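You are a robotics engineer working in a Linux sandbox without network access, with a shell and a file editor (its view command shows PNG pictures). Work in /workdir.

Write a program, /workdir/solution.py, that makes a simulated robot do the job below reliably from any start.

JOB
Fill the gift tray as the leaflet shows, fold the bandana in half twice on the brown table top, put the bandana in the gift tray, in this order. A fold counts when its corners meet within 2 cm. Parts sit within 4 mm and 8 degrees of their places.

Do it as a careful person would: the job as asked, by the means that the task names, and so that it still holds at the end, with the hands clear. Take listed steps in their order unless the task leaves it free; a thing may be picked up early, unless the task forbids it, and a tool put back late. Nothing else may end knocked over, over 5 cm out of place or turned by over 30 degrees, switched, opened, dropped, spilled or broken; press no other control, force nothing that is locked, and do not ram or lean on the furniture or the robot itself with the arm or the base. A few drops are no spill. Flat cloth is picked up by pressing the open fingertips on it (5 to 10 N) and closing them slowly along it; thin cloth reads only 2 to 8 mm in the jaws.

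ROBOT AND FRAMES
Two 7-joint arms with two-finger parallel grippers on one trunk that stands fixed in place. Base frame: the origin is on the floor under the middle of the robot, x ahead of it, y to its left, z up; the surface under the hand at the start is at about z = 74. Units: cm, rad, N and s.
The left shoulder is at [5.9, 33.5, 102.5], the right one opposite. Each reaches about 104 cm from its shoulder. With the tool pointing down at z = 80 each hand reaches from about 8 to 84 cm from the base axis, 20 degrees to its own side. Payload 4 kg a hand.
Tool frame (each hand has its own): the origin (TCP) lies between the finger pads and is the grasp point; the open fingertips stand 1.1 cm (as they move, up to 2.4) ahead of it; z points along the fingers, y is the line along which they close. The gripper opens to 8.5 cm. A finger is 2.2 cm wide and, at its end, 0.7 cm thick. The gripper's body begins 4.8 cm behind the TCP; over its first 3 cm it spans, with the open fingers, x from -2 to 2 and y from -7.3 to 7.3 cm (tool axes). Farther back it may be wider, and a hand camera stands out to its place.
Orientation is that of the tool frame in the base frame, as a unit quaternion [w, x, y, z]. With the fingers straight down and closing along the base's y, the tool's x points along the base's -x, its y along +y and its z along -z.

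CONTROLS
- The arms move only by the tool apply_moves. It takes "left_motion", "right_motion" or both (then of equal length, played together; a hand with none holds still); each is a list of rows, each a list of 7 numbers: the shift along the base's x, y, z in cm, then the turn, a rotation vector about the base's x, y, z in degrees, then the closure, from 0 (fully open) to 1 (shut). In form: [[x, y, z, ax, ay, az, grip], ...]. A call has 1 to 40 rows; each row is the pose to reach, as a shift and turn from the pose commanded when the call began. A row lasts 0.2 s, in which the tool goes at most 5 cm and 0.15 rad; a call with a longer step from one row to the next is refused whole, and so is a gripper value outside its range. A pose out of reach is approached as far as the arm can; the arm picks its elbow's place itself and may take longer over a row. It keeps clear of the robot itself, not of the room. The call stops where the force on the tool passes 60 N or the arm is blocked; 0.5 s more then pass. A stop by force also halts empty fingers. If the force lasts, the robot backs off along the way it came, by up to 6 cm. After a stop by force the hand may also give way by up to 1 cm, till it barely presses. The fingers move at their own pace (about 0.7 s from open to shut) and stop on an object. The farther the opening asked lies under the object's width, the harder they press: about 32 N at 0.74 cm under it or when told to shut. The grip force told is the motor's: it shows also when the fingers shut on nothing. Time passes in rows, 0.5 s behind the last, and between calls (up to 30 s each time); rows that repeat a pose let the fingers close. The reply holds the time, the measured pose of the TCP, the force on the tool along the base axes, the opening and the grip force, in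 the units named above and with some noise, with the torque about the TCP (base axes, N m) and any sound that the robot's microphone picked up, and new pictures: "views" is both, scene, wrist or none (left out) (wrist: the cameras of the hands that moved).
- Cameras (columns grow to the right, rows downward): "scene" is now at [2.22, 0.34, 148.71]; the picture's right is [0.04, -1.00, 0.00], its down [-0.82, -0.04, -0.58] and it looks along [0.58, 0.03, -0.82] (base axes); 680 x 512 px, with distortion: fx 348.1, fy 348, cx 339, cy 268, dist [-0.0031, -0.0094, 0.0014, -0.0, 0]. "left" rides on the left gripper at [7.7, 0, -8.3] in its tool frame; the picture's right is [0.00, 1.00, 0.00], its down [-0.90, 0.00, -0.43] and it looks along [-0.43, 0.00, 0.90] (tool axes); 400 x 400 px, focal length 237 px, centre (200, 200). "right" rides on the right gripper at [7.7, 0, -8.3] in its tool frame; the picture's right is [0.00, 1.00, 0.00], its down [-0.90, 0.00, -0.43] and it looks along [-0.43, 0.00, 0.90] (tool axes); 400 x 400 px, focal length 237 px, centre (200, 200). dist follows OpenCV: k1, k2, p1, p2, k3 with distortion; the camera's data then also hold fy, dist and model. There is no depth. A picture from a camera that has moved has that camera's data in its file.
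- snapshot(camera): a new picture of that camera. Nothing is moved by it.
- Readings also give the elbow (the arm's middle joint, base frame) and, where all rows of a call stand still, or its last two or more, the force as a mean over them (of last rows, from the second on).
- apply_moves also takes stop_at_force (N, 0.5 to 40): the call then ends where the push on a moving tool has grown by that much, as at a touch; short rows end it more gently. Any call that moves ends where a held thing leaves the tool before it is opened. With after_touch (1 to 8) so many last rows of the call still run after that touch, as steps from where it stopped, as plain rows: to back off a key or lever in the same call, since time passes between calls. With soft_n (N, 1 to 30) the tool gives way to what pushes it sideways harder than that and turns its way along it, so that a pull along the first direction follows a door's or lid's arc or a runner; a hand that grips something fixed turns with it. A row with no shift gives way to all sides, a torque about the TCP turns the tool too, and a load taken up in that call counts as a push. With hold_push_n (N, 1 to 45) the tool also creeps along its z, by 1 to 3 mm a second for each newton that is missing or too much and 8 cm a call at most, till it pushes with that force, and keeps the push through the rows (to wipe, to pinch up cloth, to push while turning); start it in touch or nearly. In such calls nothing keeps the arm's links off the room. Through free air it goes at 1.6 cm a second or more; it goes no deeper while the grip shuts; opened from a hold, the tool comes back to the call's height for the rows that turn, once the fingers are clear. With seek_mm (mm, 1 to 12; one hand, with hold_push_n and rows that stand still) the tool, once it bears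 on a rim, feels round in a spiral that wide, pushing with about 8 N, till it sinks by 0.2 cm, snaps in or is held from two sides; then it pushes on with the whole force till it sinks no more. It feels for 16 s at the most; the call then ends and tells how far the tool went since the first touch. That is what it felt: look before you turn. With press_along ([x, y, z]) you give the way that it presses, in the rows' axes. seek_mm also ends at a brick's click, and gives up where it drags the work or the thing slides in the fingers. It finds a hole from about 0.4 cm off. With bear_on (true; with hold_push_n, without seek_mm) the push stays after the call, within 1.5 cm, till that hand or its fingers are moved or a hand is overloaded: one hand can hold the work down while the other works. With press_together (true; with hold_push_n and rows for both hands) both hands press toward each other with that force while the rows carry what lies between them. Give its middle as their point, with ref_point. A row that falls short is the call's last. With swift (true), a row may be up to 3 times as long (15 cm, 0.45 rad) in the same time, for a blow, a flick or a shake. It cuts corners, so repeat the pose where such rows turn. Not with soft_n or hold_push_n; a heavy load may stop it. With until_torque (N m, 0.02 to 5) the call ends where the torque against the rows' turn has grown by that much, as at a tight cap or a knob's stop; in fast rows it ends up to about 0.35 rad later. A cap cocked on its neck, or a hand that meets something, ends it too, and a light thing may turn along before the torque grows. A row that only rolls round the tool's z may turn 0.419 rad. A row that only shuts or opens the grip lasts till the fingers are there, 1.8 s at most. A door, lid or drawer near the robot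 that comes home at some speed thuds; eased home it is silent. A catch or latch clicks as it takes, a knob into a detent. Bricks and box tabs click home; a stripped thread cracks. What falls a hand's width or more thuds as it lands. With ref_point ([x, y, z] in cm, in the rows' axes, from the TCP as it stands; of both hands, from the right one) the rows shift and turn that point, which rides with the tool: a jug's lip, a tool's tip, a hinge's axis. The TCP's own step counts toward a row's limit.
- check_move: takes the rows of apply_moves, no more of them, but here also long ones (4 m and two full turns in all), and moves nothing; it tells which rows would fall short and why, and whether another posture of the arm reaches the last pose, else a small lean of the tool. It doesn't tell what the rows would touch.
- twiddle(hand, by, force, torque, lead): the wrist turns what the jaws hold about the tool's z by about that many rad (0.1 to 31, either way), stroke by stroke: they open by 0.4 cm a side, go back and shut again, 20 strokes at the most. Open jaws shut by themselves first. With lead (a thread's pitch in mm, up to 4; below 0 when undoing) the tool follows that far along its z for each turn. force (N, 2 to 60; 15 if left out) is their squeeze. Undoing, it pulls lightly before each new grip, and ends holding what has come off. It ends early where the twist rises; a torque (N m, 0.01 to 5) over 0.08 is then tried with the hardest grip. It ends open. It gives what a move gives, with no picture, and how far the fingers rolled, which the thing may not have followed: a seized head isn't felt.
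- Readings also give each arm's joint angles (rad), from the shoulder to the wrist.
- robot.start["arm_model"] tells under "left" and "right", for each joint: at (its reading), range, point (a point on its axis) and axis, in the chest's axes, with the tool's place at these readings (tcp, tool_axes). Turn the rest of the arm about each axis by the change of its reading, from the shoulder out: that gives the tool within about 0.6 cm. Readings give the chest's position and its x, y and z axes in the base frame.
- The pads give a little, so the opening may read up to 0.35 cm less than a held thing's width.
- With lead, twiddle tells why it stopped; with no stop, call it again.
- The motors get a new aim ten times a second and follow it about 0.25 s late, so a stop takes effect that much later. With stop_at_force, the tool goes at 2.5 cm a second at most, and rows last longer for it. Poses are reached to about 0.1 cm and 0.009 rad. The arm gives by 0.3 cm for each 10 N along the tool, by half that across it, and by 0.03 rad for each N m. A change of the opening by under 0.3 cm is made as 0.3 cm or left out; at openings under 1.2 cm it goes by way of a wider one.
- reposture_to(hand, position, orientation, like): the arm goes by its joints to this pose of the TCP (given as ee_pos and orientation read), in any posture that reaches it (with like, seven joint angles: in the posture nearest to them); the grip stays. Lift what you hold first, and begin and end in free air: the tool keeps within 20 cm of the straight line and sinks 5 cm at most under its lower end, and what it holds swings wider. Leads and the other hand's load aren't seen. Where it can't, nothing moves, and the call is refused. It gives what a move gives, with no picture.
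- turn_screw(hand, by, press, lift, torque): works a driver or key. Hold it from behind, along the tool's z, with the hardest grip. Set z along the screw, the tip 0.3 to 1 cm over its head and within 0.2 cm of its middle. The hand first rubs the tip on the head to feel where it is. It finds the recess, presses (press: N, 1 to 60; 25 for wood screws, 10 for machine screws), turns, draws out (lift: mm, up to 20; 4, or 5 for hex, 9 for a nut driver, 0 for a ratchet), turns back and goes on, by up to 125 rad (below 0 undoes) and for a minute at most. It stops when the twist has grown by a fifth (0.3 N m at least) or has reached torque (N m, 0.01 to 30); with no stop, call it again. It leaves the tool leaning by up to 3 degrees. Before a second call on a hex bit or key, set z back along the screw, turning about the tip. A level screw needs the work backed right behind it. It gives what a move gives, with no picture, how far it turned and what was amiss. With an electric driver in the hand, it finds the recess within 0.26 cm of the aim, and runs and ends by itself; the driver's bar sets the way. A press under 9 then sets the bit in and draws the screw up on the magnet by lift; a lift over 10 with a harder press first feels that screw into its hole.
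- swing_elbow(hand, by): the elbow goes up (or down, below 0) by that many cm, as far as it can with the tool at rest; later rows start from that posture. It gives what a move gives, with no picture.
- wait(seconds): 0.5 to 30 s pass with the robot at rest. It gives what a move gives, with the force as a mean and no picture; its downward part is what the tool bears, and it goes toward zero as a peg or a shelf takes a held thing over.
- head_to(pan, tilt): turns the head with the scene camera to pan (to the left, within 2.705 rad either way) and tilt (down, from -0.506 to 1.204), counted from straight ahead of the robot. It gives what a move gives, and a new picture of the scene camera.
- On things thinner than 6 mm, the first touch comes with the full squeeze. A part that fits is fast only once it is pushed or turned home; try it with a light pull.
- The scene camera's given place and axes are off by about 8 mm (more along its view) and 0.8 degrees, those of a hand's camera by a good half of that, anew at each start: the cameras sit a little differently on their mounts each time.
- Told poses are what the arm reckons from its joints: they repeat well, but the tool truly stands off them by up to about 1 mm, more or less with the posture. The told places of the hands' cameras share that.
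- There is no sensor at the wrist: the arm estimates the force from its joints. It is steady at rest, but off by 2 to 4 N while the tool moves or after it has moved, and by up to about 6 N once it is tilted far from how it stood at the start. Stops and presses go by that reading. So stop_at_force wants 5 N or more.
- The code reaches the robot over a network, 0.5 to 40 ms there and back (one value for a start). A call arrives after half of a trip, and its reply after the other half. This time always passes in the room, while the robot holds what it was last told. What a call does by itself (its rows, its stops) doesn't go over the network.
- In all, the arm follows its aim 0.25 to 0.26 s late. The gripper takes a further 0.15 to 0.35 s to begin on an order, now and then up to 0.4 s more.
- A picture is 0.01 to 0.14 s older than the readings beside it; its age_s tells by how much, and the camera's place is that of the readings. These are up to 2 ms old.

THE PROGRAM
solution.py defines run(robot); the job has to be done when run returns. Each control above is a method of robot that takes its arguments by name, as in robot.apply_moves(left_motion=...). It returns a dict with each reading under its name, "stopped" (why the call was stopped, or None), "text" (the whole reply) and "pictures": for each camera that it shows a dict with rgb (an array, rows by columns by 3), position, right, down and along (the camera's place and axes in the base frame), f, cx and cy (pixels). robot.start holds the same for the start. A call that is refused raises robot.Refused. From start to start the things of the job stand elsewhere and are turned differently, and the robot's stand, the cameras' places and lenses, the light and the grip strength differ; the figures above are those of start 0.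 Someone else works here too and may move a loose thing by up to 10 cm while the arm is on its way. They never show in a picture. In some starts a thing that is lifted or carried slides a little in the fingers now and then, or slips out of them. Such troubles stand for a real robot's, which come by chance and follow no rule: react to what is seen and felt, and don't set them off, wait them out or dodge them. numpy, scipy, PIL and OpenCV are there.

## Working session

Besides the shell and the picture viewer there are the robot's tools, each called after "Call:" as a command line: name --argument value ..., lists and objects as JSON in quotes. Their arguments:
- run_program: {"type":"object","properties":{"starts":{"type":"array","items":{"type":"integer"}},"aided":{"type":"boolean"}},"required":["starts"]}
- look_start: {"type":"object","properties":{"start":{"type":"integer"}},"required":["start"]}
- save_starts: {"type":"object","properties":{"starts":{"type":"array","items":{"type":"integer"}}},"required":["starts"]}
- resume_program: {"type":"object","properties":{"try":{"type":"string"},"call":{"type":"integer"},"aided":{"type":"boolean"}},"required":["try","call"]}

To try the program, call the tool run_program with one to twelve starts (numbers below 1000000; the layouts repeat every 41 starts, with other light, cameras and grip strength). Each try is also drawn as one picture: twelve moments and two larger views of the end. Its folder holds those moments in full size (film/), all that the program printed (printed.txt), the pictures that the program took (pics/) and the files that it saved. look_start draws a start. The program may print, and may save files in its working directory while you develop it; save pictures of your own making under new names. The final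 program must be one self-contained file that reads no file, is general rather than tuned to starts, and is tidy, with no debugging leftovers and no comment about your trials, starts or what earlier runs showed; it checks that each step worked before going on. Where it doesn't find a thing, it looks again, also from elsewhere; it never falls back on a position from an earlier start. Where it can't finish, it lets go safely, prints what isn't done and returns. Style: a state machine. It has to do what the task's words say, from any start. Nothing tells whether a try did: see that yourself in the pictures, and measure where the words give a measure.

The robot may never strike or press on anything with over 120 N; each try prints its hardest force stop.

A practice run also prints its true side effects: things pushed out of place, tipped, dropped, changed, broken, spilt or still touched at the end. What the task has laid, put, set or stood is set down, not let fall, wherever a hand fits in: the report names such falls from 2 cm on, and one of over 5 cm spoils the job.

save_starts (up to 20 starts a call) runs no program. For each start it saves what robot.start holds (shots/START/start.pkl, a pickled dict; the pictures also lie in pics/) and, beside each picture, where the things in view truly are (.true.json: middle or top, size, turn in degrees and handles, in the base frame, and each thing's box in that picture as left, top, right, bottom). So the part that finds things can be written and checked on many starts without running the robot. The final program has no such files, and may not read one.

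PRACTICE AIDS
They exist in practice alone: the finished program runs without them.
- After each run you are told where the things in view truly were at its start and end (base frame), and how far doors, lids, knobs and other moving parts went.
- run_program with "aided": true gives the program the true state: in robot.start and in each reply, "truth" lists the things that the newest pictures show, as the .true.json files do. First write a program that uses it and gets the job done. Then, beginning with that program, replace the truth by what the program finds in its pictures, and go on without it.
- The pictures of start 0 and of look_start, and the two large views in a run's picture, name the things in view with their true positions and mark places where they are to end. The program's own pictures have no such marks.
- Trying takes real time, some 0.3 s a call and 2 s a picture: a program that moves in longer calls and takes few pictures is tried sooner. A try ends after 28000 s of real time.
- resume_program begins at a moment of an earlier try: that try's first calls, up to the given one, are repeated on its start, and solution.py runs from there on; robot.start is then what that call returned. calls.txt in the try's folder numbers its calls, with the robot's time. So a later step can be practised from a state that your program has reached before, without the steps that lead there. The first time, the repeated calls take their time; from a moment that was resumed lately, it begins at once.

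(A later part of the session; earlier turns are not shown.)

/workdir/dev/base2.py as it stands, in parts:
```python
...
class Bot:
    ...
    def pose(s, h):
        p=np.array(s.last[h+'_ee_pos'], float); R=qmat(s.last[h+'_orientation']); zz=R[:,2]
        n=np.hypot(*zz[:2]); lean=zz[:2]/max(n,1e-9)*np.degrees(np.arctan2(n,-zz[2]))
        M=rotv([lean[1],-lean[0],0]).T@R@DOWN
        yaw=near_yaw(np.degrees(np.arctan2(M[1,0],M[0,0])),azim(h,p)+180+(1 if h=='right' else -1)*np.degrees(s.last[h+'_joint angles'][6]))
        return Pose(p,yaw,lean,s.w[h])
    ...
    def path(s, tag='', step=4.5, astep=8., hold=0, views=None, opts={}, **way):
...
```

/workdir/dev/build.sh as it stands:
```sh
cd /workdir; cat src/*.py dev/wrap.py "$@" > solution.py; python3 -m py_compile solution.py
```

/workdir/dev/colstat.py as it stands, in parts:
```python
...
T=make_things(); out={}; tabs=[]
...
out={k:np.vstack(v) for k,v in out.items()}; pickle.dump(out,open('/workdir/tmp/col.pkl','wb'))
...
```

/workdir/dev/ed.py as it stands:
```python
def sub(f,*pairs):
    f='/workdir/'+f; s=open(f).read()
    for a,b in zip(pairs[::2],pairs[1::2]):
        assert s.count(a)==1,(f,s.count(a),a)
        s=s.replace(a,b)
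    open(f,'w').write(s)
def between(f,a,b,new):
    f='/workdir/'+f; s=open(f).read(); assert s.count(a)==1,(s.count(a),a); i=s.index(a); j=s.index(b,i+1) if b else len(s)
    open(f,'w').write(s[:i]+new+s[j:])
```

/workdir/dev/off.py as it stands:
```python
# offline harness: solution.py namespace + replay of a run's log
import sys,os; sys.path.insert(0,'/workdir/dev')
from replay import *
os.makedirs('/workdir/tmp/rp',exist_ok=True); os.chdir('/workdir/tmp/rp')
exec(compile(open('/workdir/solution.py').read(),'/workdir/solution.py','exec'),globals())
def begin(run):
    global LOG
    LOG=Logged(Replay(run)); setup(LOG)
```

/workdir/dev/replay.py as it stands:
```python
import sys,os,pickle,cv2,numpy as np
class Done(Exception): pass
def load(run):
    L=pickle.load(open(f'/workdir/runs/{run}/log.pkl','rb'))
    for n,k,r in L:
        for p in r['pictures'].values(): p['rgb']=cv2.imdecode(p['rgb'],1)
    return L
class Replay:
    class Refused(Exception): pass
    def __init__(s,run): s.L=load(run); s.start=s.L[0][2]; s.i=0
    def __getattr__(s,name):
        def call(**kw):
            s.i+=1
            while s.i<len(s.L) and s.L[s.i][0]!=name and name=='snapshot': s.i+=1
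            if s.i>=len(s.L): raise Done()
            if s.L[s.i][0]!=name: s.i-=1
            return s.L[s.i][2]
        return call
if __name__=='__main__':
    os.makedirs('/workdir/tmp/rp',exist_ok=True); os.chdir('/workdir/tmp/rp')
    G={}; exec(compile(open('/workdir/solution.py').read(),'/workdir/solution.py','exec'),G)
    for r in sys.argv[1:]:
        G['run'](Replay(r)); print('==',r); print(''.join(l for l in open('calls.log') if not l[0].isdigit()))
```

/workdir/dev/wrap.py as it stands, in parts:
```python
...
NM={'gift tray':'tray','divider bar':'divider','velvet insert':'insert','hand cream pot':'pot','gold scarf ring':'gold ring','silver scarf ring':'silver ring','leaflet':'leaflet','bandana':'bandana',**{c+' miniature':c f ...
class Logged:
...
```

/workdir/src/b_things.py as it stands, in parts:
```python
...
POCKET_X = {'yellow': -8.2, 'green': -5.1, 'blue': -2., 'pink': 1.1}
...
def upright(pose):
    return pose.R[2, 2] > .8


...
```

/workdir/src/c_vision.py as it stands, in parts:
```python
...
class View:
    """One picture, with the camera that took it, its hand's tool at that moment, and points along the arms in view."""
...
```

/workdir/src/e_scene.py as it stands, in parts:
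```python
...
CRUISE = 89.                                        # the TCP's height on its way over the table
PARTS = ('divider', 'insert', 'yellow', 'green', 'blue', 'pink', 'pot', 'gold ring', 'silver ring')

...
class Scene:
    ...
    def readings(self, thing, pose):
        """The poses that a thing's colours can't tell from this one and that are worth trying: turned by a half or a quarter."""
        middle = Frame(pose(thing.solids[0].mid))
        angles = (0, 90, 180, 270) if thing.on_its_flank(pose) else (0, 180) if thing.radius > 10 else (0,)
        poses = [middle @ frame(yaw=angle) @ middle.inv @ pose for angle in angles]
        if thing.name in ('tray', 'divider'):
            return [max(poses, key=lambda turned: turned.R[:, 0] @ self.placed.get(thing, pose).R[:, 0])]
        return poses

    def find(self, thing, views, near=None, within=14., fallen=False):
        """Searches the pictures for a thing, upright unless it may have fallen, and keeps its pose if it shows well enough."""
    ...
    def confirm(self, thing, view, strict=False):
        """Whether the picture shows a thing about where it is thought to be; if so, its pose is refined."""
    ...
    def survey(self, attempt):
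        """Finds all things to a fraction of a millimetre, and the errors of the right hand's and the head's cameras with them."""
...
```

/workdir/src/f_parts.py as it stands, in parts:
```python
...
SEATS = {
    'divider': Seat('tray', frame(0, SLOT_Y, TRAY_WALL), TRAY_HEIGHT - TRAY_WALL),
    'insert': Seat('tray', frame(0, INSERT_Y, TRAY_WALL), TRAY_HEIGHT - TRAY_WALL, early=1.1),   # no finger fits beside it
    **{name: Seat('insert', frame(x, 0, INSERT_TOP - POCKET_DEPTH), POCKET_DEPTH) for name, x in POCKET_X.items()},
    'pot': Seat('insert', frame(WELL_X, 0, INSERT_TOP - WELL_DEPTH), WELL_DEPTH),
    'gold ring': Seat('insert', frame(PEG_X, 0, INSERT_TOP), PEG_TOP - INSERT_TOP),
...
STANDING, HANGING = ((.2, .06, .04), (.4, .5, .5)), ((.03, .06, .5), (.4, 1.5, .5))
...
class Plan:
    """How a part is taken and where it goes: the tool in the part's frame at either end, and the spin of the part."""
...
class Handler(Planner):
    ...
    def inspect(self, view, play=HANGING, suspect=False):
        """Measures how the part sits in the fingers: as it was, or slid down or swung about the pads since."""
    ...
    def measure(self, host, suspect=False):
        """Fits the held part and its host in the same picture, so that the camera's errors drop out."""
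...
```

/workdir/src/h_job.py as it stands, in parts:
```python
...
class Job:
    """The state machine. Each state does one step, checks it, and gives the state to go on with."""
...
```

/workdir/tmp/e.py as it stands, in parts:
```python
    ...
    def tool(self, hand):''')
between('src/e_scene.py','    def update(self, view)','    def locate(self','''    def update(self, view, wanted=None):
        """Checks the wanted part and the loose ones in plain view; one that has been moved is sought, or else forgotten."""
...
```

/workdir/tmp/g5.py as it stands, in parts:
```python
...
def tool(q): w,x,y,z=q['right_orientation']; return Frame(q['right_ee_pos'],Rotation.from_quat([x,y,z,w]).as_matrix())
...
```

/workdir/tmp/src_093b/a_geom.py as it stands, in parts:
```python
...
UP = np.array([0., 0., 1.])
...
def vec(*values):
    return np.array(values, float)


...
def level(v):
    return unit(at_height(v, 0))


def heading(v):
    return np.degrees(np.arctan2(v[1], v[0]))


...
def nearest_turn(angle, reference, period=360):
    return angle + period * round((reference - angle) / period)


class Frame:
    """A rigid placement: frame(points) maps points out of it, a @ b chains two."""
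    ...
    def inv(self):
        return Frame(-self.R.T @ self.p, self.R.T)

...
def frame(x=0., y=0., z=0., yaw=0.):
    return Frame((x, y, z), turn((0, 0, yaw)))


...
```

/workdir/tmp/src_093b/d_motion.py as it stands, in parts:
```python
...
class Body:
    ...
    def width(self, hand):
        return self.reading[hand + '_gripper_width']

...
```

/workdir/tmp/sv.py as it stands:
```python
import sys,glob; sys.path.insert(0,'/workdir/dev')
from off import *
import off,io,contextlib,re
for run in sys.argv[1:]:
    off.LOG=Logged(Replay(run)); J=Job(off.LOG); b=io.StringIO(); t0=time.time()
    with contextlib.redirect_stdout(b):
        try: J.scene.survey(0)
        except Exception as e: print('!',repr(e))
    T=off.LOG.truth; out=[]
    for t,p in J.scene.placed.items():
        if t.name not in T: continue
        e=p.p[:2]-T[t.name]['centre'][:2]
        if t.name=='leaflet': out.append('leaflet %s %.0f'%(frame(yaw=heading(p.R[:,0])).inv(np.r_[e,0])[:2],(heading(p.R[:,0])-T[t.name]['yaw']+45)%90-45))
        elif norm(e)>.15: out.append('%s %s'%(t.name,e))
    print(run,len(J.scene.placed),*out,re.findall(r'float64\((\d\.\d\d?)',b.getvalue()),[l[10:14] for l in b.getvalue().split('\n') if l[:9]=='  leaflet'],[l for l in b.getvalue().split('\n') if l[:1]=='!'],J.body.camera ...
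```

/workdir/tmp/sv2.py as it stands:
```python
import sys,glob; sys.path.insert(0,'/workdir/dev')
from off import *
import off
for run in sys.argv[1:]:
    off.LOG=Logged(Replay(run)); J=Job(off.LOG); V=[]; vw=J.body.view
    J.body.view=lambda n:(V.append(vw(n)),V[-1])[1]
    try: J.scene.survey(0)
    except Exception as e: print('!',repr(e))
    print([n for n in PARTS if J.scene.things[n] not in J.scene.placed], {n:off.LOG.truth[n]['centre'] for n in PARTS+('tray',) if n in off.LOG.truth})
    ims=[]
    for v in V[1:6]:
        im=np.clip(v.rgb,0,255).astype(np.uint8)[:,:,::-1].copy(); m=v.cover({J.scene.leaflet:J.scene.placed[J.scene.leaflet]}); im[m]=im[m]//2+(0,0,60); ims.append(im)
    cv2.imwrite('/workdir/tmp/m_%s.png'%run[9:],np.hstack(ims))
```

View /workdir/tmp/m.png

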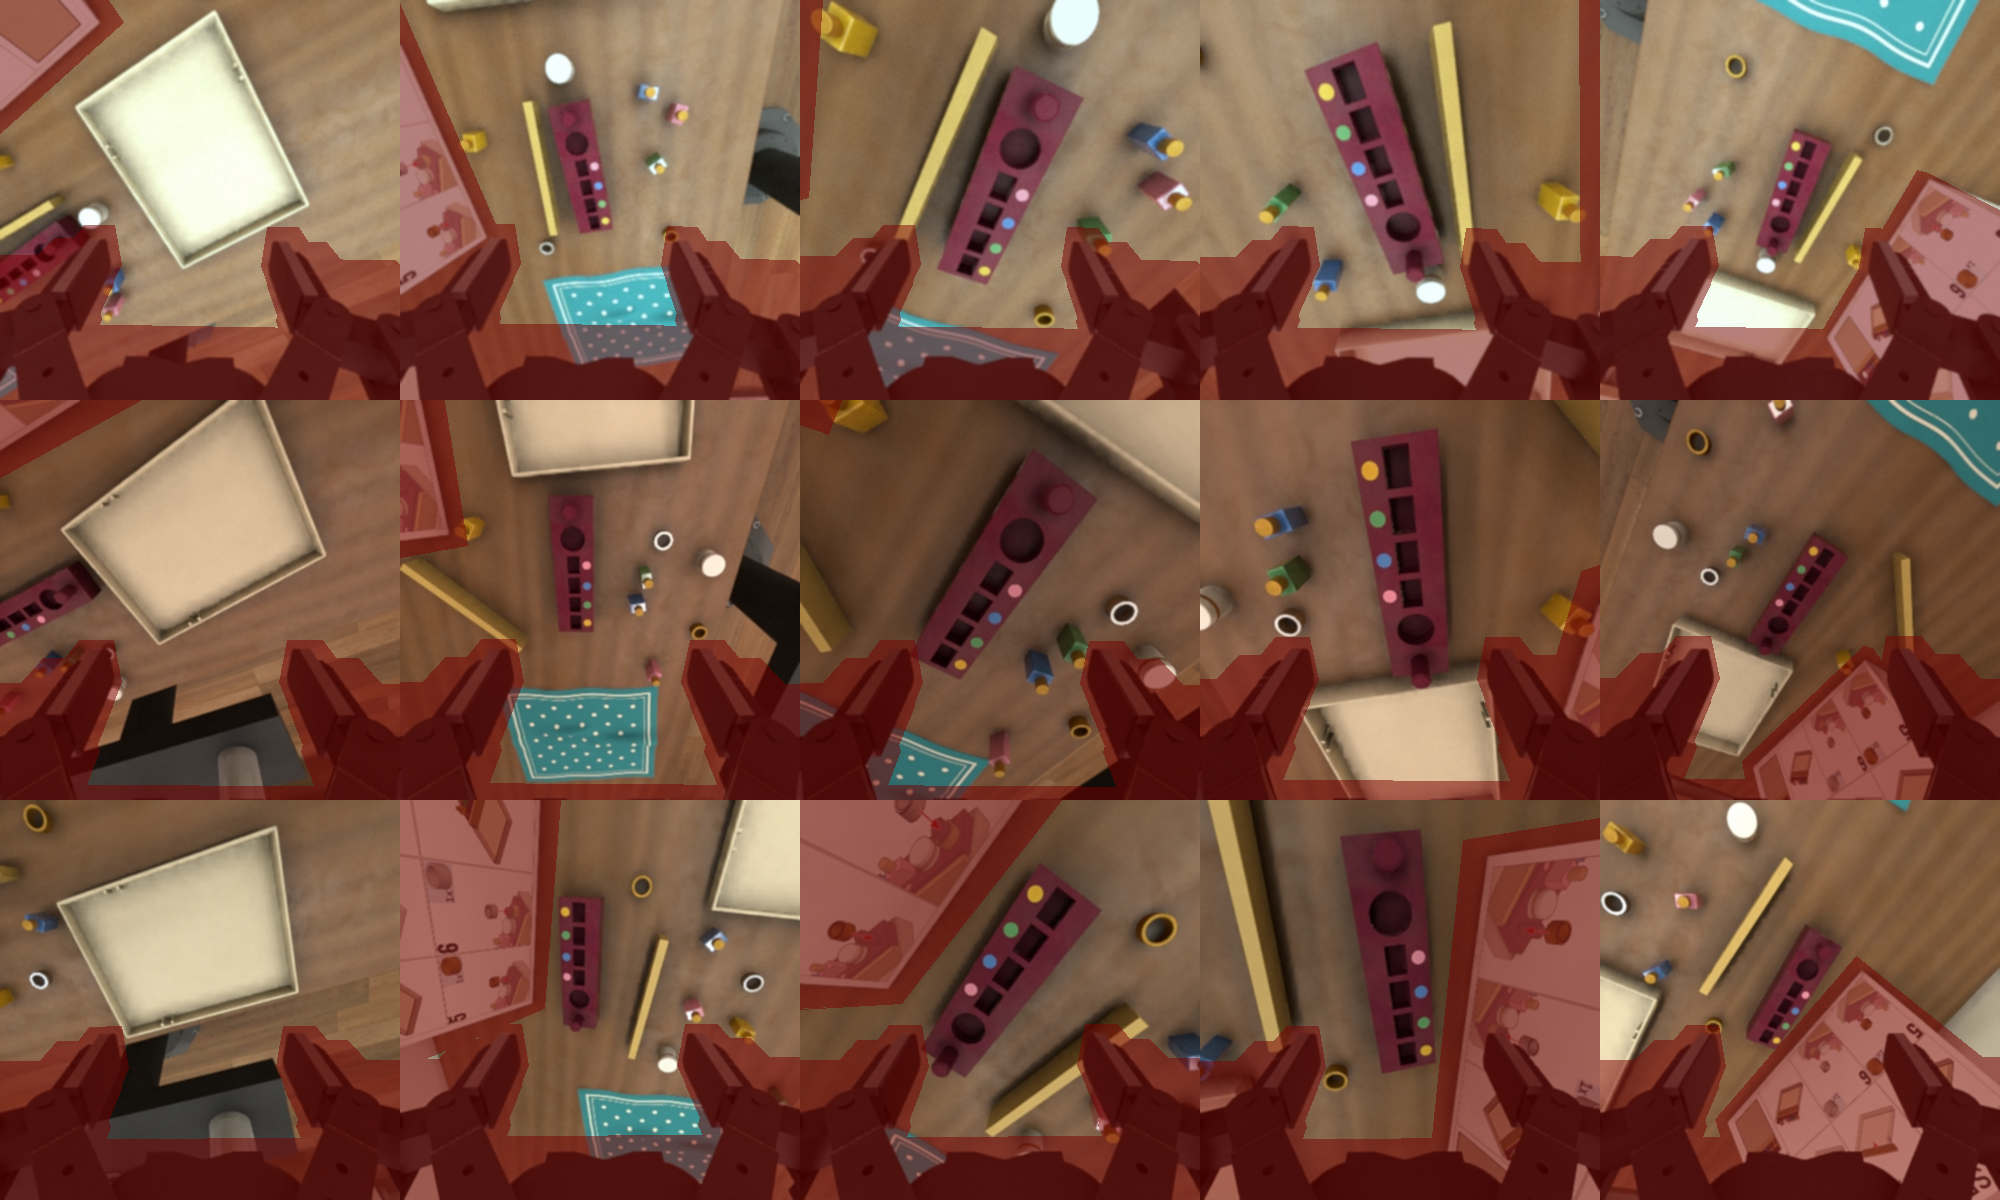

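```bash
cd /workdir; cat > tmp/e1.py <<'EOF'
import sys; sys.path.insert(0,'/workdir/dev')
from ed import *
sub('src/e_scene.py',"middle = Frame(pose(thing.solids[0].mid))","middle = Frame(pose(thing.solids[0].mid * UP))")
EOF
python3 tmp/e1.py; sh dev/build.sh; cat > tmp/sv3.py <<'EOF'
import sys,glob; sys.path.insert(0,'/workdir/dev')
from off import *
import off,io,contextlib
run,name=sys.argv[1:3]
off.LOG=Logged(Replay(run)); J=Job(off.LOG); V=[]; vw=J.body.view
J.body.view=lambda n:(V.append(vw(n)),V[-1])[1]
with contextlib.redirect_stdout(io.StringIO()): J.scene.survey(0)
sc=J.scene; t=sc.things[name]
for n in ('pot','gold ring','silver ring'): sc.placed.pop(sc.things[n],None)
for k in range(5):
    sc.placed.pop(t,None); print(sc.find(t,V[1:6]))
    
EOF
python3 tmp/sv3.py 121_start206 yellow 2>&1 | cut -c1-150
```

```text
  found yellow 0.88 290 0.94 [ 73.15 -24.08  74.01] -121.4 [0. 0. 1.]
True
  found yellow 0.96 289 0.94 [ 73.15 -24.08  74.01] 58.6 [-0. -0.  1.]
True
  found yellow 0.85 289 0.94 [ 73.15 -24.08  74.01] -121.4 [-0.  0.  1.]
True
  found yellow 0.85 291 0.95 [ 73.15 -24.08  74.01] -121.5 [-0.  0.  1.]
True
  found yellow 0.99 288 0.94 [ 73.15 -24.08  74.01] -121.6 [-0.  0.  1.]
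True
```

```bash
cd /workdir; (python3 tmp/sv.py $(cd runs; ls -d 121_start206 121_start213 121_start232 110_* 093_*) > tmp/sv1.txt 2>&1 &  python3 tmp/sv.py $(cd runs; ls -d 111_* 112_*) > tmp/sv2.txt 2>&1; wait); cat tmp/sv1.txt tmp/sv2.txt | cut -c1-330; python3 tmp/sv2.py 110_start103 110_start47 121_start206 | grep -c "found yellow"
```

```text
093_start48 10 insert [-0.22  0.04] divider [-0.22  0.09] leaflet [ 0.2 -9.3] 3 blue [-0.18 -0.08] pink [-0.19  0.  ] yellow [-0.2  0. ] pot [-0.25  0.05] gold ring [-0.3   0.06] silver ring [-0.3   0.08] ['0.98', '0.91', '0.84'] ['0.75', '0.75'] [] [ 0.97 -0.05 -0.63 -0.21 -0.15  0.3 ] 15s
093_start50 11 divider [0.02 0.15] leaflet [-0.16 -9.61] 1 pot [-0.07  0.14] ['0.97', '0.94', '0.89'] ['0.90', '0.91'] [] [ 0.6   0.34 -0.33 -0.52  0.16  0.69] 14s
093_start55 11 leaflet [ 0.7 -9.7] 0 yellow [-0.02 -0.15] ['0.97', '0.99', '0.88'] ['0.93', '0.88'] [] [ 0.33 -0.34 -0.44 -0.71  0.28  0.4 ] 13s
093_start57 11 leaflet [ 0.4  -9.59] 0 green [-0.17 -0.08] blue [-0.19 -0.05] ['0.96', '0.97', '0.88'] ['0.94', '0.92'] [] [ 0.51  0.22 -0.02 -0.84  0.05 -0.08] 13s
093_start62 11 tray [-0.11 -0.15] leaflet [-0.34 -9.48] 0 green [-0.1  -0.11] pot [-0.09 -0.15] gold ring [-0.05 -0.15] ['0.95', '0.94', '0.86'] ['0.92', '0.94'] [] [ 0.82 -0.17 -0.83  0.24  0.14 -0.63] 14s
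093_start66 11 leaflet [-0.78 -9.61] 0 blue [-0.1   0.11] ['0.97', '0.97', '0.87'] ['0.88', '0.89'] [] [ 0.16 -0.77  0.13 -0.06 -0.42 -0.14] 13s
110_start103 11 tray [-0.18  0.04] leaflet [ 0.26 -9.86] 0 green [-0.16  0.05] pot [-0.19  0.05] silver ring [-0.14  0.08] ['0.95', '0.90', '0.86'] ['0.94', '0.95'] [] [-0.52 -0.33 -0.48  0.05 -0.23 -0.15] 13s
110_start47 10 leaflet [ 0.19 -9.43] -0 blue [0.15 0.04] ['0.95', '0.89', '0.90'] ['0.88', '0.87'] [] [-0.48 -0.25  1.66 -0.26 -0.14  0.23] 13s
121_start206 11 insert [ 0.19 -0.07] divider [ 0.16 -0.08] tray [ 0.13 -0.21] leaflet [ 0.04 -9.6 ] -1 green [ 0.16 -0.19] blue [ 0.13 -0.12] pink [ 0.18 -0.06] yellow [ 0.24 -0.18] pot [ 0.14 -0.17] gold ring [ 0.19 -0.13] silver ring [ 0.14 -0.1 ] ['0.97', '0.89', '0.92'] ['0.91', '0.89'] [] [-0.56 -0.01 -1.54  0.37 -0.12 -0.1
121_start213 11 divider [ 0.06 -0.17] tray [ 0.05 -0.16] leaflet [ 0.22 -9.55] -1 green [ 0.08 -0.21] blue [-0.   -0.23] pink [-0.02 -0.17] yellow [ 0.05 -0.17] pot [ 0.06 -0.16] gold ring [ 0.04 -0.18] silver ring [ 0.05 -0.16] ['0.98', '0.95', '0.80'] ['0.91', '0.94'] [] [ 0.31  0.14  0.22 -0.87  0.1   0.03] 12s
121_start232 11 insert [0.07 0.13] divider [0.1  0.15] leaflet [ 1.06 -9.53] -1 blue [0.08 0.16] pink [-0.03  0.16] yellow [-0.06  0.15] ['0.94', '0.94', '0.83'] ['0.93', '0.92'] [] [-0.36 -0.35 -0.29 -0.26 -0.34  0.67] 15s
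111_start111 11 insert [ 0.22 -0.09] divider [0.19 0.02] tray [ 0.24 -0.12] leaflet [ 0.47 -9.3 ] -1 green [ 0.2  -0.06] pink [ 0.2  -0.07] yellow [0.21 0.01] pot [0.21 0.03] silver ring [ 0.19 -0.11] ['0.98', '0.96', '0.92'] ['0.89', '0.88'] [] [-0.48 -0.25 -0.13 -0.82  0.27  0.56] 12s
111_start41 11 leaflet [-0.42 -9.72] 1 pot [-0.12  0.13] ['0.99', '0.93', '0.95'] ['0.94', '0.92'] [] [ 0.76 -0.42 -0.71 -0.58 -0.16  0.45] 13s
111_start74 11 leaflet [ 0.55 -9.36] 0 ['0.97', '0.96', '0.92'] ['0.87', '0.89'] [] [ 0.32  0.38 -0.39 -1.16 -0.29  0.22] 12s
111_start99 11 tray [0.01 0.16] leaflet [ 0.22 -9.37] 1 ['0.95', '0.92', '0.73'] ['0.92', '0.90'] [] [ 0.31  0.02 -1.79 -0.37 -0.66  0.26] 14s
112_start10 11 insert [0.21 0.17] divider [0.27 0.23] tray [0.19 0.05] leaflet [-0.57 -9.58] 0 green [0.02 0.15] blue [0.1  0.15] pink [0.12 0.19] yellow [0.16 0.12] gold ring [0.07 0.16] silver ring [0.11 0.12] ['0.96', '0.98', '0.9'] ['0.84', '0.81'] [] [ 0.52 -0.05  0.68  0.42 -0.37 -0.94] 11s
112_start11 11 insert [-0.11  0.1 ] leaflet [ 0.5 -9.6] -1 yellow [-0.08  0.13] ['0.96', '0.93', '0.86'] ['0.92', '0.92'] [] [ 0.29  0.16  1.18 -0.16 -0.34  0.25] 15s
112_start12 11 leaflet [ 0.36 -9.64] 0 ['0.97', '0.90', '0.94'] ['0.92', '0.94'] [] [-0.74  0.   -0.97 -0.1  -0.35 -0.21] 12s
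112_start13 11 leaflet [-0.2  -9.65] -1 blue [-0.12  0.16] ['0.96', '0.98', '0.81'] ['0.92', '0.91'] [] [ 0.04 -0.81  0.96  0.2   0.06 -0.1 ] 12s
112_start15 11 leaflet [-0.08 -9.21] 0 blue [-0.16  0.01] ['0.95', '0.93', '0.92'] ['0.82', '0.80'] [] [-0.89  0.37 -0.49 -0.15  0.07  0.01] 11s
112_start16 11 leaflet [ 0.4  -9.59] 0 green [-0.15 -0.03] blue [-0.17 -0.02] ['0.97', '0.97', '0.89'] ['0.90', '0.92'] [] [ 0.44  0.44 -0.83 -0.49 -0.44  0.82] 12s
5
```

```bash
cd /workdir; cat tmp/h1.py; echo; cat tmp/h2.py; grep -c '^! rim' runs/1[12]*/calls.log; grep -E "^(STATE (take|seat)|  held|  seat|! rim|! slid in|  host|  take)" runs/121_start206/calls.log | cut -c1-130 | head -150
```

```text
import sys; sys.path.insert(0,'/workdir/dev'); sys.path.insert(0,'/workdir/tmp')
from off import *
from t6 import *
run,name=sys.argv[1:3]; L=load(run); S=pickle.load(open(f'/workdir/runs/{run}/states.pkl','rb')); T=make_things(); ims=[]
for i in map(int,sys.argv[3:]):
    st=S[max(k for k in S if k<=i)]; v=view(L,i,st)
    try: t=tru(L,i,name)
    except IndexError: print(i,'no truth'); continue
    try: n=tru(L,i,'insert'); ins=frame(*n['centre'][:2],74.4,n['yaw'])
    except IndexError: ins=None
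    print(i,'tool',v.tool.p,'true in tool',v.tool.inv(t['centre']),'yaw',t['yaw'],round(heading(v.tool.R[:,0]),1),'tilt',t.get('tilt'),'vs seat',ins and (ins@SEATS[name].pose).inv(t['centre']), n['yaw'] if ins else '')
    p=v.project(np.array(t['centre'])); im=np.clip(v.rgb,0,255).astype(np.uint8)[:,:,::-1]; u,w=int(p[0]),int(p[1])
    ims.append(cv2.resize(np.pad(im,((60,60),(60,60),(0,0)))[w:w+120,u:u+120],None,fx=3.3,fy=3.3,interpolation=cv2.INTER_CUBIC))
cv2.imwrite('/workdir/tmp/m.png',np.hstack(ims[:4]))

import sys,re,glob; sys.path.insert(0,'/workdir/dev'); sys.path.insert(0,'/workdir/tmp')
from off import *
from t6 import *
H={'pot':1.6,'gold ring':.7,'silver ring':.7}
T=make_things(); ims=[]
for run in sys.argv[1:]:
    L=load(run); S=pickle.load(open(f'/workdir/runs/{run}/states.pkl','rb')); lines=open(f'/workdir/runs/{run}/calls.log').read().split('\n')
    for k,l in enumerate(lines):
        if l.startswith('STATE'): name=' '.join(l.split()[2:-1])
        if l.startswith('  take') and 'snaps' in lines[k+1] and name in POCKET_X:
            i=int(lines[k+1].split()[0]); st=S[max(q for q in S if q<=i)]; v=view(L,i,st); t=tru(L,i,name); th=T[name]
            if t['tilt']>5: continue
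            # average of the truth in the tool over this and the next pictures
            js=[j for j in range(i,i+7) if L[j][0]=='snapshot']; tt=[]
            for j in js:
                try: tt.append(view(L,j,st).tool.inv(tru(L,j,name)['centre']))
                except IndexError: pass
            pose=frame(*t['centre'][:2],74,t['yaw']); tool=v.tool; out=[]
            ax=level(tool.R[:,0]); pose=pose.shifted(ax*(np.mean(tt,0)[0]-tt[0][0]))
            w=freedom(*STANDING,np.c_[np.cross(tool.R[:,1],UP),tool.R[:,1],UP])
            for d in (-.2,-.1,0,.1,.2):
                p=pose.shifted(ax*d); placed={th:p}; a,s=fit([v],placed,{th:(p,w)})[th]; out.append('%5.2f/%.2f'%((placed[th].p-pose.p)@ax,s))
                if d==-.1:
                    im=overlay(v,placed,[th],3); u,q=(v.project(pose((0,0,2.5)))*3).astype(int); ims.append(im[q-130:q+130,u-80:u+80])
            print(run[4:],name[:4],i,'lean %2.0f'%angle_between(tool.R[:,2],-UP),'true',np.round(np.array(tt)[:,0],2),*out,lines[k+2][6:32])
while len(ims)%10: ims.append(ims[0]*0)
cv2.imwrite('/workdir/tmp/m.png',np.vstack([np.hstack(ims[i:i+10]) for i in range(0,len(ims),10)]))
runs/110_start103/calls.log:8
runs/110_start47/calls.log:3
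runs/111_start111/calls.log:0
runs/111_start41/calls.log:2
runs/111_start74/calls.log:0
runs/111_start99/calls.log:0
runs/112_start10/calls.log:2
runs/112_start11/calls.log:0
runs/112_start12/calls.log:0
runs/112_start13/calls.log:0
runs/112_start15/calls.log:0
runs/112_start16/calls.log:0
runs/113_start16/calls.log:4
runs/114_start13/calls.log:0
runs/115_start13/calls.log:0
runs/116_start13/calls.log:0
runs/117_start13/calls.log:0
runs/118_start13/calls.log:0
runs/119_start13/calls.log:0
runs/120_start13/calls.log:0
runs/121_start206/calls.log:14
runs/121_start207/calls.log:0
runs/121_start212/calls.log:0
runs/121_start213/calls.log:1
runs/121_start229/calls.log:0
runs/121_start230/calls.log:1
runs/121_start232/calls.log:3
runs/121_start237/calls.log:0
STATE take_part divider 0
  take [ 0.05 -0.07  0.02] width 1.2 20.4
  held 49 0.98 [0.03 0.03 0.  ] [ 0.08  0.   -0.01]
STATE seat_part divider 0
  held 29 0.73 [ 0.21  0.01 -0.02] [ 0.01 -0.   -0.04]
  host 84 0.99 [ 0.01  0.04 -0.01] [-0.    0.01  0.05]
  held 25 0.61 [-0.01 -0.    0.  ] [-0.04 -0.   -0.13]
  host 83 0.99 [ 0.01  0.01 -0.  ] [-0.    0.02 -0.07]
  seat divider -0.04 [0.6, -0.4, 2.0]
STATE take_part insert 0
  take [0.03 0.11 0.04] width 5.56 7.9
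  held 251 0.94 [ 0.02 -0.08 -0.01] [-0.27  0.15  0.19]
STATE seat_part insert 0
  held 236 0.91 [-0.01  0.14  0.01] [ 0.25 -0.14  0.15]
  host 14 1.0 [-0.02 -0.    0.  ] [-0.    0.   -0.01]
  seat insert -0.04 [0.7, 0.8, 0.0]
STATE take_part yellow 0
STATE take_part yellow 1
  take [ 0.01 -0.08 -0.24] width 1.6 5.8
  held 23 0.78 [0.01 0.03 0.  ] [ 0.02 -0.1   0.03]
STATE seat_part yellow 0
  held 36 0.97 [-0.   -0.01  0.1 ] [ 0.08  1.53 -0.04]
  host 213 0.99 [0.03 0.03 0.02] [-0.    0.01 -0.11]
  held 25 0.82 [0.01 0.02 0.13] [ 0.14  1.36 -0.03]
  host 169 0.93 [ 0.   -0.04  0.  ] [ 0.    0.01 -0.03]
  seat yellow -0.22 [0.1, 0.0, 4.0]
STATE take_part green 0
  take [-0.04 -0.06 -0.02] width 1.6 20.5
  held 19 0.72 [-0.06  0.05  0.  ] [0.17 0.03 0.  ]
STATE seat_part green 0
  held 30 0.89 [-0.01 -0.04  0.18] [-0.09  0.41 -0.03]
  host 185 0.99 [-0.04  0.03  0.02] [ 0.   -0.01  0.11]
  held 22 0.75 [-0.    0.03  0.16] [0.07 1.08 0.01]
  host 161 0.96 [ 0.02 -0.01  0.01] [ 0.   -0.01 -0.06]
  seat green 1.31 [0.0, 1.2, 1.8]
! rim green 0 1.31
  held 31 0.88 [-0.    0.02  0.04] [0.03 0.78 0.01]
  host 167 0.99 [0.03 0.   0.02] [ 0.   -0.02  0.02]
  seat green 1.29 [0.2, -0.5, 2.6]
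! rim green 1 1.29
  held 32 0.92 [ 0.   -0.02  0.02] [-0.05  0.79 -0.01]
  host 162 0.97 [0.   0.   0.02] [ 0.01 -0.01 -0.02]
  seat green 1.27 [-0.7, -1.0, 1.8]
! rim green 2 1.27
  held 34 0.92 [0.01 0.   0.05] [-0.    0.55  0.01]
  host 160 0.97 [ 0.05 -0.02  0.01] [ 0.01 -0.01  0.11]
  seat green 1.18 [-1.6, -0.4, 2.1]
! rim green 3 1.18
  held 28 0.85 [-0.   -0.01  0.27] [ 0.03  1.12 -0.02]
! slid in hand green [-0.   -0.01  0.27] 0.85
  host 163 0.98 [-0.03  0.02 -0.01] [ 0.01 -0.01 -0.09]
  seat green 1.31 [-1.0, -0.3, 1.6]
! rim green 4 1.31
  held 32 0.9 [0.  0.  0.1] [ 0.04  1.37 -0.02]
  host 164 0.98 [ 0.03  0.   -0.  ] [ 0.01 -0.02  0.02]
  seat green 1.1 [0.2, -1.2, 0.1]
! rim green 5 1.1
  held 29 0.88 [ 0.   -0.01  0.04] [-0.05  0.35 -0.01]
  host 161 0.98 [ 0.04  0.05 -0.02] [ 0.   -0.01 -0.13]
  seat green 1.25 [-0.1, -0.7, 2.9]
! rim green 6 1.25
  held 31 0.88 [ 0.01 -0.    0.09] [ 0.04  1.02 -0.02]
STATE take_part green 1
  take [0.02 0.01 0.04] width 1.6 20.8
  held 34 0.95 [-0.02  0.06  0.  ] [0.16 0.1  0.02]
STATE seat_part green 1
  held 25 0.82 [0.   0.   0.11] [-0.04  0.88  0.04]
  host 188 1.0 [ 0.02 -0.01 -0.01] [ 0.01 -0.01  0.03]
  held 29 0.89 [ 0.01 -0.02  0.11] [-0.09  1.52  0.02]
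  host 161 0.96 [ 0.    0.01 -0.  ] [ 0.01 -0.01 -0.08]
  seat green -0.18 [1.4, -0.1, 2.5]
STATE take_part blue 0
  take [-0.1  -0.01 -0.01] width 1.6 20.4
  held 31 0.92 [-0.02  0.07 -0.  ] [0.02 0.13 0.1 ]
STATE seat_part blue 0
  held 28 0.85 [0.   0.02 0.14] [ 0.09  1.28 -0.01]
  host 141 0.88 [-0.01 -0.   -0.  ] [ 0.   -0.01 -0.08]
  held 22 0.74 [0.   0.01 0.05] [-0.06  0.3   0.05]
  host 130 0.93 [ 0.   -0.02 -0.  ] [ 0.   -0.01  0.11]
  seat blue -0.13 [-0.1, 0.7, 2.0]
STATE take_part pink 0
  take [-0.03  0.02 -0.08] width 1.6 20.6
  held 21 0.76 [-0.01  0.06 -0.  ] [0.08 0.03 0.06]
STATE seat_part pink 0
  held 29 0.87 [0.   0.02 0.15] [0.05 0.98 0.01]
  host 115 0.86 [0.02 0.03 0.01] [ 0.   -0.01 -0.06]
  held 30 0.89 [ 0.01 -0.02  0.1 ] [-0.08  1.63  0.  ]
  host 103 0.84 [ 0.02 -0.03  0.02] [ 0.   -0.01  0.11]
  seat pink 1.24 [-0.5, -0.5, 0.9]
! rim pink 0 1.24
  held 26 0.84 [ 0.   -0.02  0.06] [ 0.03  0.81 -0.05]
  host 104 0.85 [0.07 0.03 0.01] [-0.   -0.01 -0.05]
  seat pink 1.28 [1.1, 0.2, 2.1]
! rim pink 1 1.28
  held 29 0.87 [-0.   -0.03 -0.03] [ 0.05 -0.   -0.06]
  host 102 0.73 [0.04 0.   0.02] [-0.   -0.01 -0.05]
  seat pink 1.31 [-0.2, -0.2, 2.0]
! rim pink 2 1.31
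  held 25 0.82 [-0.    0.01  0.01] [ 0.12  0.14 -0.04]
  host 109 0.77 [-0.   -0.01  0.01] [ 0.   -0.01  0.05]
  seat pink 1.17 [-1.6, 0.0, 1.6]
! rim pink 3 1.17
  held 27 0.84 [ 0.   -0.01  0.16] [-0.06  1.29  0.01]
  host 100 0.83 [-0.02 -0.01 -0.  ] [-0. -0. -0.]
  seat pink 1.38 [-0.2, 0.9, 1.9]
! rim pink 4 1.38
  held 25 0.82 [ 0.   -0.01  0.07] [ 0.06  1.44 -0.05]
  host 101 0.83 [ 0.02 -0.    0.01] [ 0.   -0.01 -0.09]
  seat pink -0.27 [1.7, -0.5, 5.5]
STATE take_part pot 0
  take [ 0.07  0.04 -0.02] width 3.2 5.8
  held 34 0.95 [-0.06  0.05 -0.01] [ 0.08  0.07 -0.  ]
STATE seat_part pot 0
  held 33 0.92 [ 0.01 -0.    0.1 ] [0.01 0.41 0.  ]
  host 111 0.84 [ 0.07 -0.01 -0.01] [-0.01 -0.    0.11]
  held 30 0.87 [ 0.01  0.01 -0.03] [ 0.04  0.01 -0.  ]
  host 106 0.82 [-0.06 -0.02 -0.02] [-0.01 -0.01 -0.01]
  seat pot 1.45 [-1.3, -0.9, 1.4]
! rim pot 0 1.45
  held 27 0.84 [ 0.01 -0.01 -0.05] [-0.01  0.27  0.  ]
  host 108 0.82 [-0.03  0.01 -0.01] [-0.01 -0.   -0.06]
  seat pot 1.43 [-0.9, 0.5, 0.9]
! rim pot 1 1.43
  held 25 0.82 [ 0.01 -0.01  0.02] [ 0.03  0.28 -0.  ]
  host 106 0.82 [0.1  0.02 0.02] [-0.02  0.   -0.06]
  seat pot -0.03 [1.1, -0.9, 2.9]
STATE take_part gold ring 0
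  take [-0.12 -0.09 -0.02] width 2.52 4.1
  held 30 0.87 [-0.04  0.08 -0.  ] [ 0.09 -0.04 -0.  ]
STATE seat_part gold ring 0
  held 24 0.79 [0.   0.02 0.01] [ 0.03 -0.43 -0.  ]
  host 111 0.91 [-0.02  0.01  0.01] [-0.   -0.01  0.04]
  held 31 0.9 [-0.    0.03  0.01] [0.03 0.06 0.  ]
  host 106 0.93 [-0.01 -0.01  0.  ] [-0.   -0.   -0.04]
  seat gold ring -0.28 [1.3, -0.2, 0.5]
STATE take_part silver ring 0
  take [0.11 0.04 0.13] width 2.6 5.4
  held 41 1.0 [-0.05 -0.   -0.01] [-0.03 -0.05  0.  ]
STATE seat_part silver ring 0
  held 28 0.83 [ 0.   -0.01 -0.01] [-0.03 -0.89 -0.  ]
  host 65 0.87 [ 0.   -0.08 -0.01] [-0.   -0.    0.18]
  held 35 0.93 [ 0.    0.03 -0.03] [ 0.01 -0.32 -0.  ]
  host 48 0.83 [-0.01  0.04 -0.02] [-0.   -0.   -0.16]
  seat silver ring -0.21 [0.1, 0.1, 5.3]
  take [-0.03 -0.01 -0.04] width 3.2 6.4
  held 13 0.88 [-0.    0.01  0.  ] [ 0.02  0.01 -0.  ]
```

```bash
cd /workdir; cat > tmp/h3.py <<'EOF'
import sys,re,glob; sys.path.insert(0,'/workdir/dev'); sys.path.insert(0,'/workdir/tmp')
from off import *
for d in sorted(glob.glob('/workdir/runs/*/log.pkl')):
    run=d.split('/')[-2]
    if run[:3]<'085' or os.path.getsize(d)<3e6: continue
    L=pickle.load(open(d,'rb')); lines=open(f'/workdir/runs/{run}/calls.log').read().split('\n'); name=None; seq=[]; out=[]
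    for k,l in enumerate(lines):
        if l.startswith('STATE'): name=' '.join(l.split()[2:-1])
        if l.startswith('  take') or l.startswith('! END'):
            if seq and np.ptp([s[2] for s in seq])>.19: out.append((nm,np.round(np.array(seq)-seq[0],1)[:,[0,2]].T.tolist()))
            seq=[]; nm=name
        if l.startswith('  held') and 'snaps' in lines[k-1] and name in PARTS:
            i=int(lines[k-1].split()[0]); q=[r for _,_,r in L[:i+1] if 'right_ee_pos' in r][-1]; w,x,y,z=q['right_orientation']; tool=Frame(q['right_ee_pos'],Rotation.from_quat([x,y,z,w]).as_matrix())
            t=[t for t in L[i][2].get('truth',[]) if NM.get(t['name'])==name and 'centre' in t]
            if t: seq.append(tool.inv(t[0]['centre']))
    if out: print(run,out)
EOF
python3 tmp/h3.py | cut -c1-600
```

```text
093_start48 [('divider', [[0.0, 0.0, -0.0, -0.0, -0.1], [0.0, -0.0, -0.1, -0.2, -0.0]]), ('divider', [[0.0, -0.0, -0.0, 0.0, -0.1], [0.0, -0.0, -0.2, -0.2, -0.1]]), ('divider', [[0.0, 0.1, -0.0, -0.0, -0.1], [0.0, 0.0, -0.1, -0.2, -0.2]]), ('divider', [[0.0, -0.0, 0.0, 0.0, -0.0], [0.0, 0.1, -0.1, -0.2, -0.0]])]
093_start57 [('divider', [[0.0, 0.1, 0.0], [0.0, 0.0, 0.5]])]
110_start47 [('divider', [[0.0, -0.1, 0.0, -0.0, -0.0], [0.0, -0.0, -0.1, -0.2, -0.3]])]
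111_start41 [('divider', [[0.0, 0.0, 0.0, 0.1], [0.0, -0.1, 0.6, 0.6]])]
121_start230 [('divider', [[0.0, 0.0, 0.0], [0.0, 0.3, 0.2]])]
121_start232 [('divider', [[0.0, 0.1, 0.0], [0.0, 0.2, 0.1]]), ('yellow', [[0.0, -0.0, -0.0], [0.0, 0.3, 0.2]])]
121_start237 [('blue', [[0.0, 0.0, 0.1], [0.0, 0.2, 0.2]])]
```

```bash
cd /workdir; cat > tmp/h4.py <<'EOF'
# collect carries of small parts
import sys,re,glob; sys.path.insert(0,'/workdir/dev'); sys.path.insert(0,'/workdir/tmp')
from off import *
from t6 import *
C=[]
for d in sorted(glob.glob('/workdir/runs/*/states.pkl')):
    run=d.split('/')[-2]
    if run[:3] not in ('093','110','111','112','121'): continue
    L=load(run); S=pickle.load(open(d,'rb')); lines=open(f'/workdir/runs/{run}/calls.log').read().split('\n'); cur=None
    def snap(i):
        r=L[i][2]; q=[r for _,_,r in L[:i+1] if 'right_ee_pos' in r][-1]
        return dict(pic=r['pictures']['right'],q={k:v for k,v in q.items() if k.startswith('right_')},truth={NM.get(t['name']):t for t in r.get('truth',[]) if 'centre' in t})
    for k,l in enumerate(lines):
        if l.startswith('STATE'): name=' '.join(l.split()[2:-1])
        if l[:1].isdigit() and 'snaps' in l: last=int(l.split()[0])
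        if l.startswith('  take') and name in PARTS[2:] and 'snaps' in lines[k+1]:
            cur=dict(run=run,name=name,st=S[max(q for q in S if q<=last)],pre=snap(last),views=[])
        if l.startswith('  held') and cur: cur['views'].append(snap(last))
        if l.startswith('  seat') and cur:
            cur['short']=float(l.split('[')[0].split()[-1]); C.append(cur); cur=None
pickle.dump(C,open('/workdir/tmp/carries.pkl','wb')); print(len(C))
EOF
python3 tmp/h4.py; cat > tmp/h5.py <<'EOF'
import sys,re,glob,io,contextlib; sys.path.insert(0,'/workdir/dev'); sys.path.insert(0,'/workdir/tmp')
from off import *
import off
C=pickle.load(open('/workdir/tmp/carries.pkl','rb')); start=pickle.load(open('/workdir/shots/0/start.pkl','rb'))
class R: pass
R.start=start
def trial(c,variant=None):
    J=Job(R); sc,H,b=J.scene,J.handler,J.body; st=c['st']; T=sc.things
    k=b.cameras['right']; k.mount,k.calibrated,k.brown=st['cams']['right']
    sc.placed={T[n]:Frame(*p) for n,p in st['placed'].items()}; sc.hosts={T[a]:T[h] for a,h in st['hosts'].items()}
    def see(s): b.reading=s['q']; return View(s['pic'],k,b.tool('right'),b.width('right'))
    th=T[c['name']]
    if th not in sc.placed or not sc.confirm(th,see(c['pre'])) or not upright(sc.placed[th]): return None
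    pose=sc.placed.pop(th); v=see(c['views'][0]); tool=v.tool; w=min((1.6,2.4,2.6,3.2),key=lambda x:abs(x-b.width('right')))
    yaw=heading(tool.R[:,1])-(0 if w==2.4 else 90); pose=frame(*pose.p,nearest_turn(yaw,heading(pose.R[:,0]),180))
    g=tool.inv@pose; H.grip=Frame(g.p*(1,0,1),g.R); H.plan=Plan(th,w,g.inv,g.inv,0,None)
    if variant: H.inspect=lambda *a,**k:variant(H,*a,**k)
    H.inspect(v,STANDING)
    for s in c['views'][1:]:
        b.view=lambda n:see(s); H.measure(sc.insert)
    t=s['truth']; tool=b.tool('right')
    if c['name'] not in t or 'insert' not in t: return None
    seat=SEATS[c['name']].pose; est=(tool@H.grip).p-(sc.placed[sc.insert]@seat).p
    true=np.array(t[c['name']]['centre'])-(frame(*t['insert']['centre'][:2],74.4,t['insert']['yaw'])@seat).p-UP*{'pot':1.6,'gold ring':.75,'silver ring':.75}.get(c['name'],2.5)
    e=est-true; return vec(e@level(tool.R[:,0]),e@tool.R[:,1],e[2])
def evaluate(variant=None,show=.15):
    E=[]
    for c in C:
        with contextlib.redirect_stdout(io.StringIO()): e=trial(c,variant)
        if e is not None: E.append((c,e))
    for kind in (tuple(POCKET_X),('pot',),('gold ring','silver ring')):
        e=np.array([e for c,e in E if c['name'] in kind]); print(kind[0],len(e),'mean',np.round(e.mean(0),3),'sd',np.round(e.std(0),3),'>.12',(np.abs(e[:,:2])>.12).sum(0))
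    print([(c['run'][9:],c['name'][:4],np.round(e,2).tolist(),c['short']) for c,e in E if np.abs(e[:2]).max()>show or c['short']>.7])
if __name__=='__main__':
    np.set_printoptions(precision=3); evaluate()
EOF
time python3 tmp/h5.py
```

```text
39
yellow 24 mean [-0.11   0.017 -0.143] sd [0.142 0.076 0.194] >.12 [13  3]
pot 5 mean [-0.078  0.001 -0.14 ] sd [0.05  0.043 0.038] >.12 [1 0]
gold ring 9 mean [-0.028  0.024 -0.062] sd [0.051 0.097 0.031] >.12 [0 2]
[('206', 'yell', [-0.16, -0.05, -0.28], -0.22), ('206', 'gree', [-0.34, -0.02, -0.29], 1.31), ('206', 'gree', [-0.2, -0.06, -0.25], -0.18), ('206', 'pink', [-0.33, -0.09, -0.32], 1.24), ('206', 'pot', [-0.05, -0.05, -0.17], 1.45), ('207', 'gree', [-0.19, 0.17, -0.18], -0.21), ('213', 'gree', [-0.25, 0.0, -0.28], -0.25), ('213', 'blue', [-0.17, -0.03, -0.27], -0.18), ('213', 'pink', [-0.31, -0.02, -0.42], 1.13), ('213', 'gold', [0.0, 0.19, -0.11], -0.11), ('213', 'silv', [-0.04, 0.17, -0.09], -0.09), ('230', 'yell', [0.12, 0.19, 0.26], 1.69), ('232', 'gree', [-0.23, 0.08, -0.25], 1.43), ('232', 'blue', [-0.17, 0.05, -0.08], -0.1), ('237', 'yell', [-0.28, -0.02, -0.66], 0.32), ('237', 'pink', [-0.16, 0.1, -0.22], -0.16)]
real	0m32.944s
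user	0m32.772s
sys	0m0.283s
```

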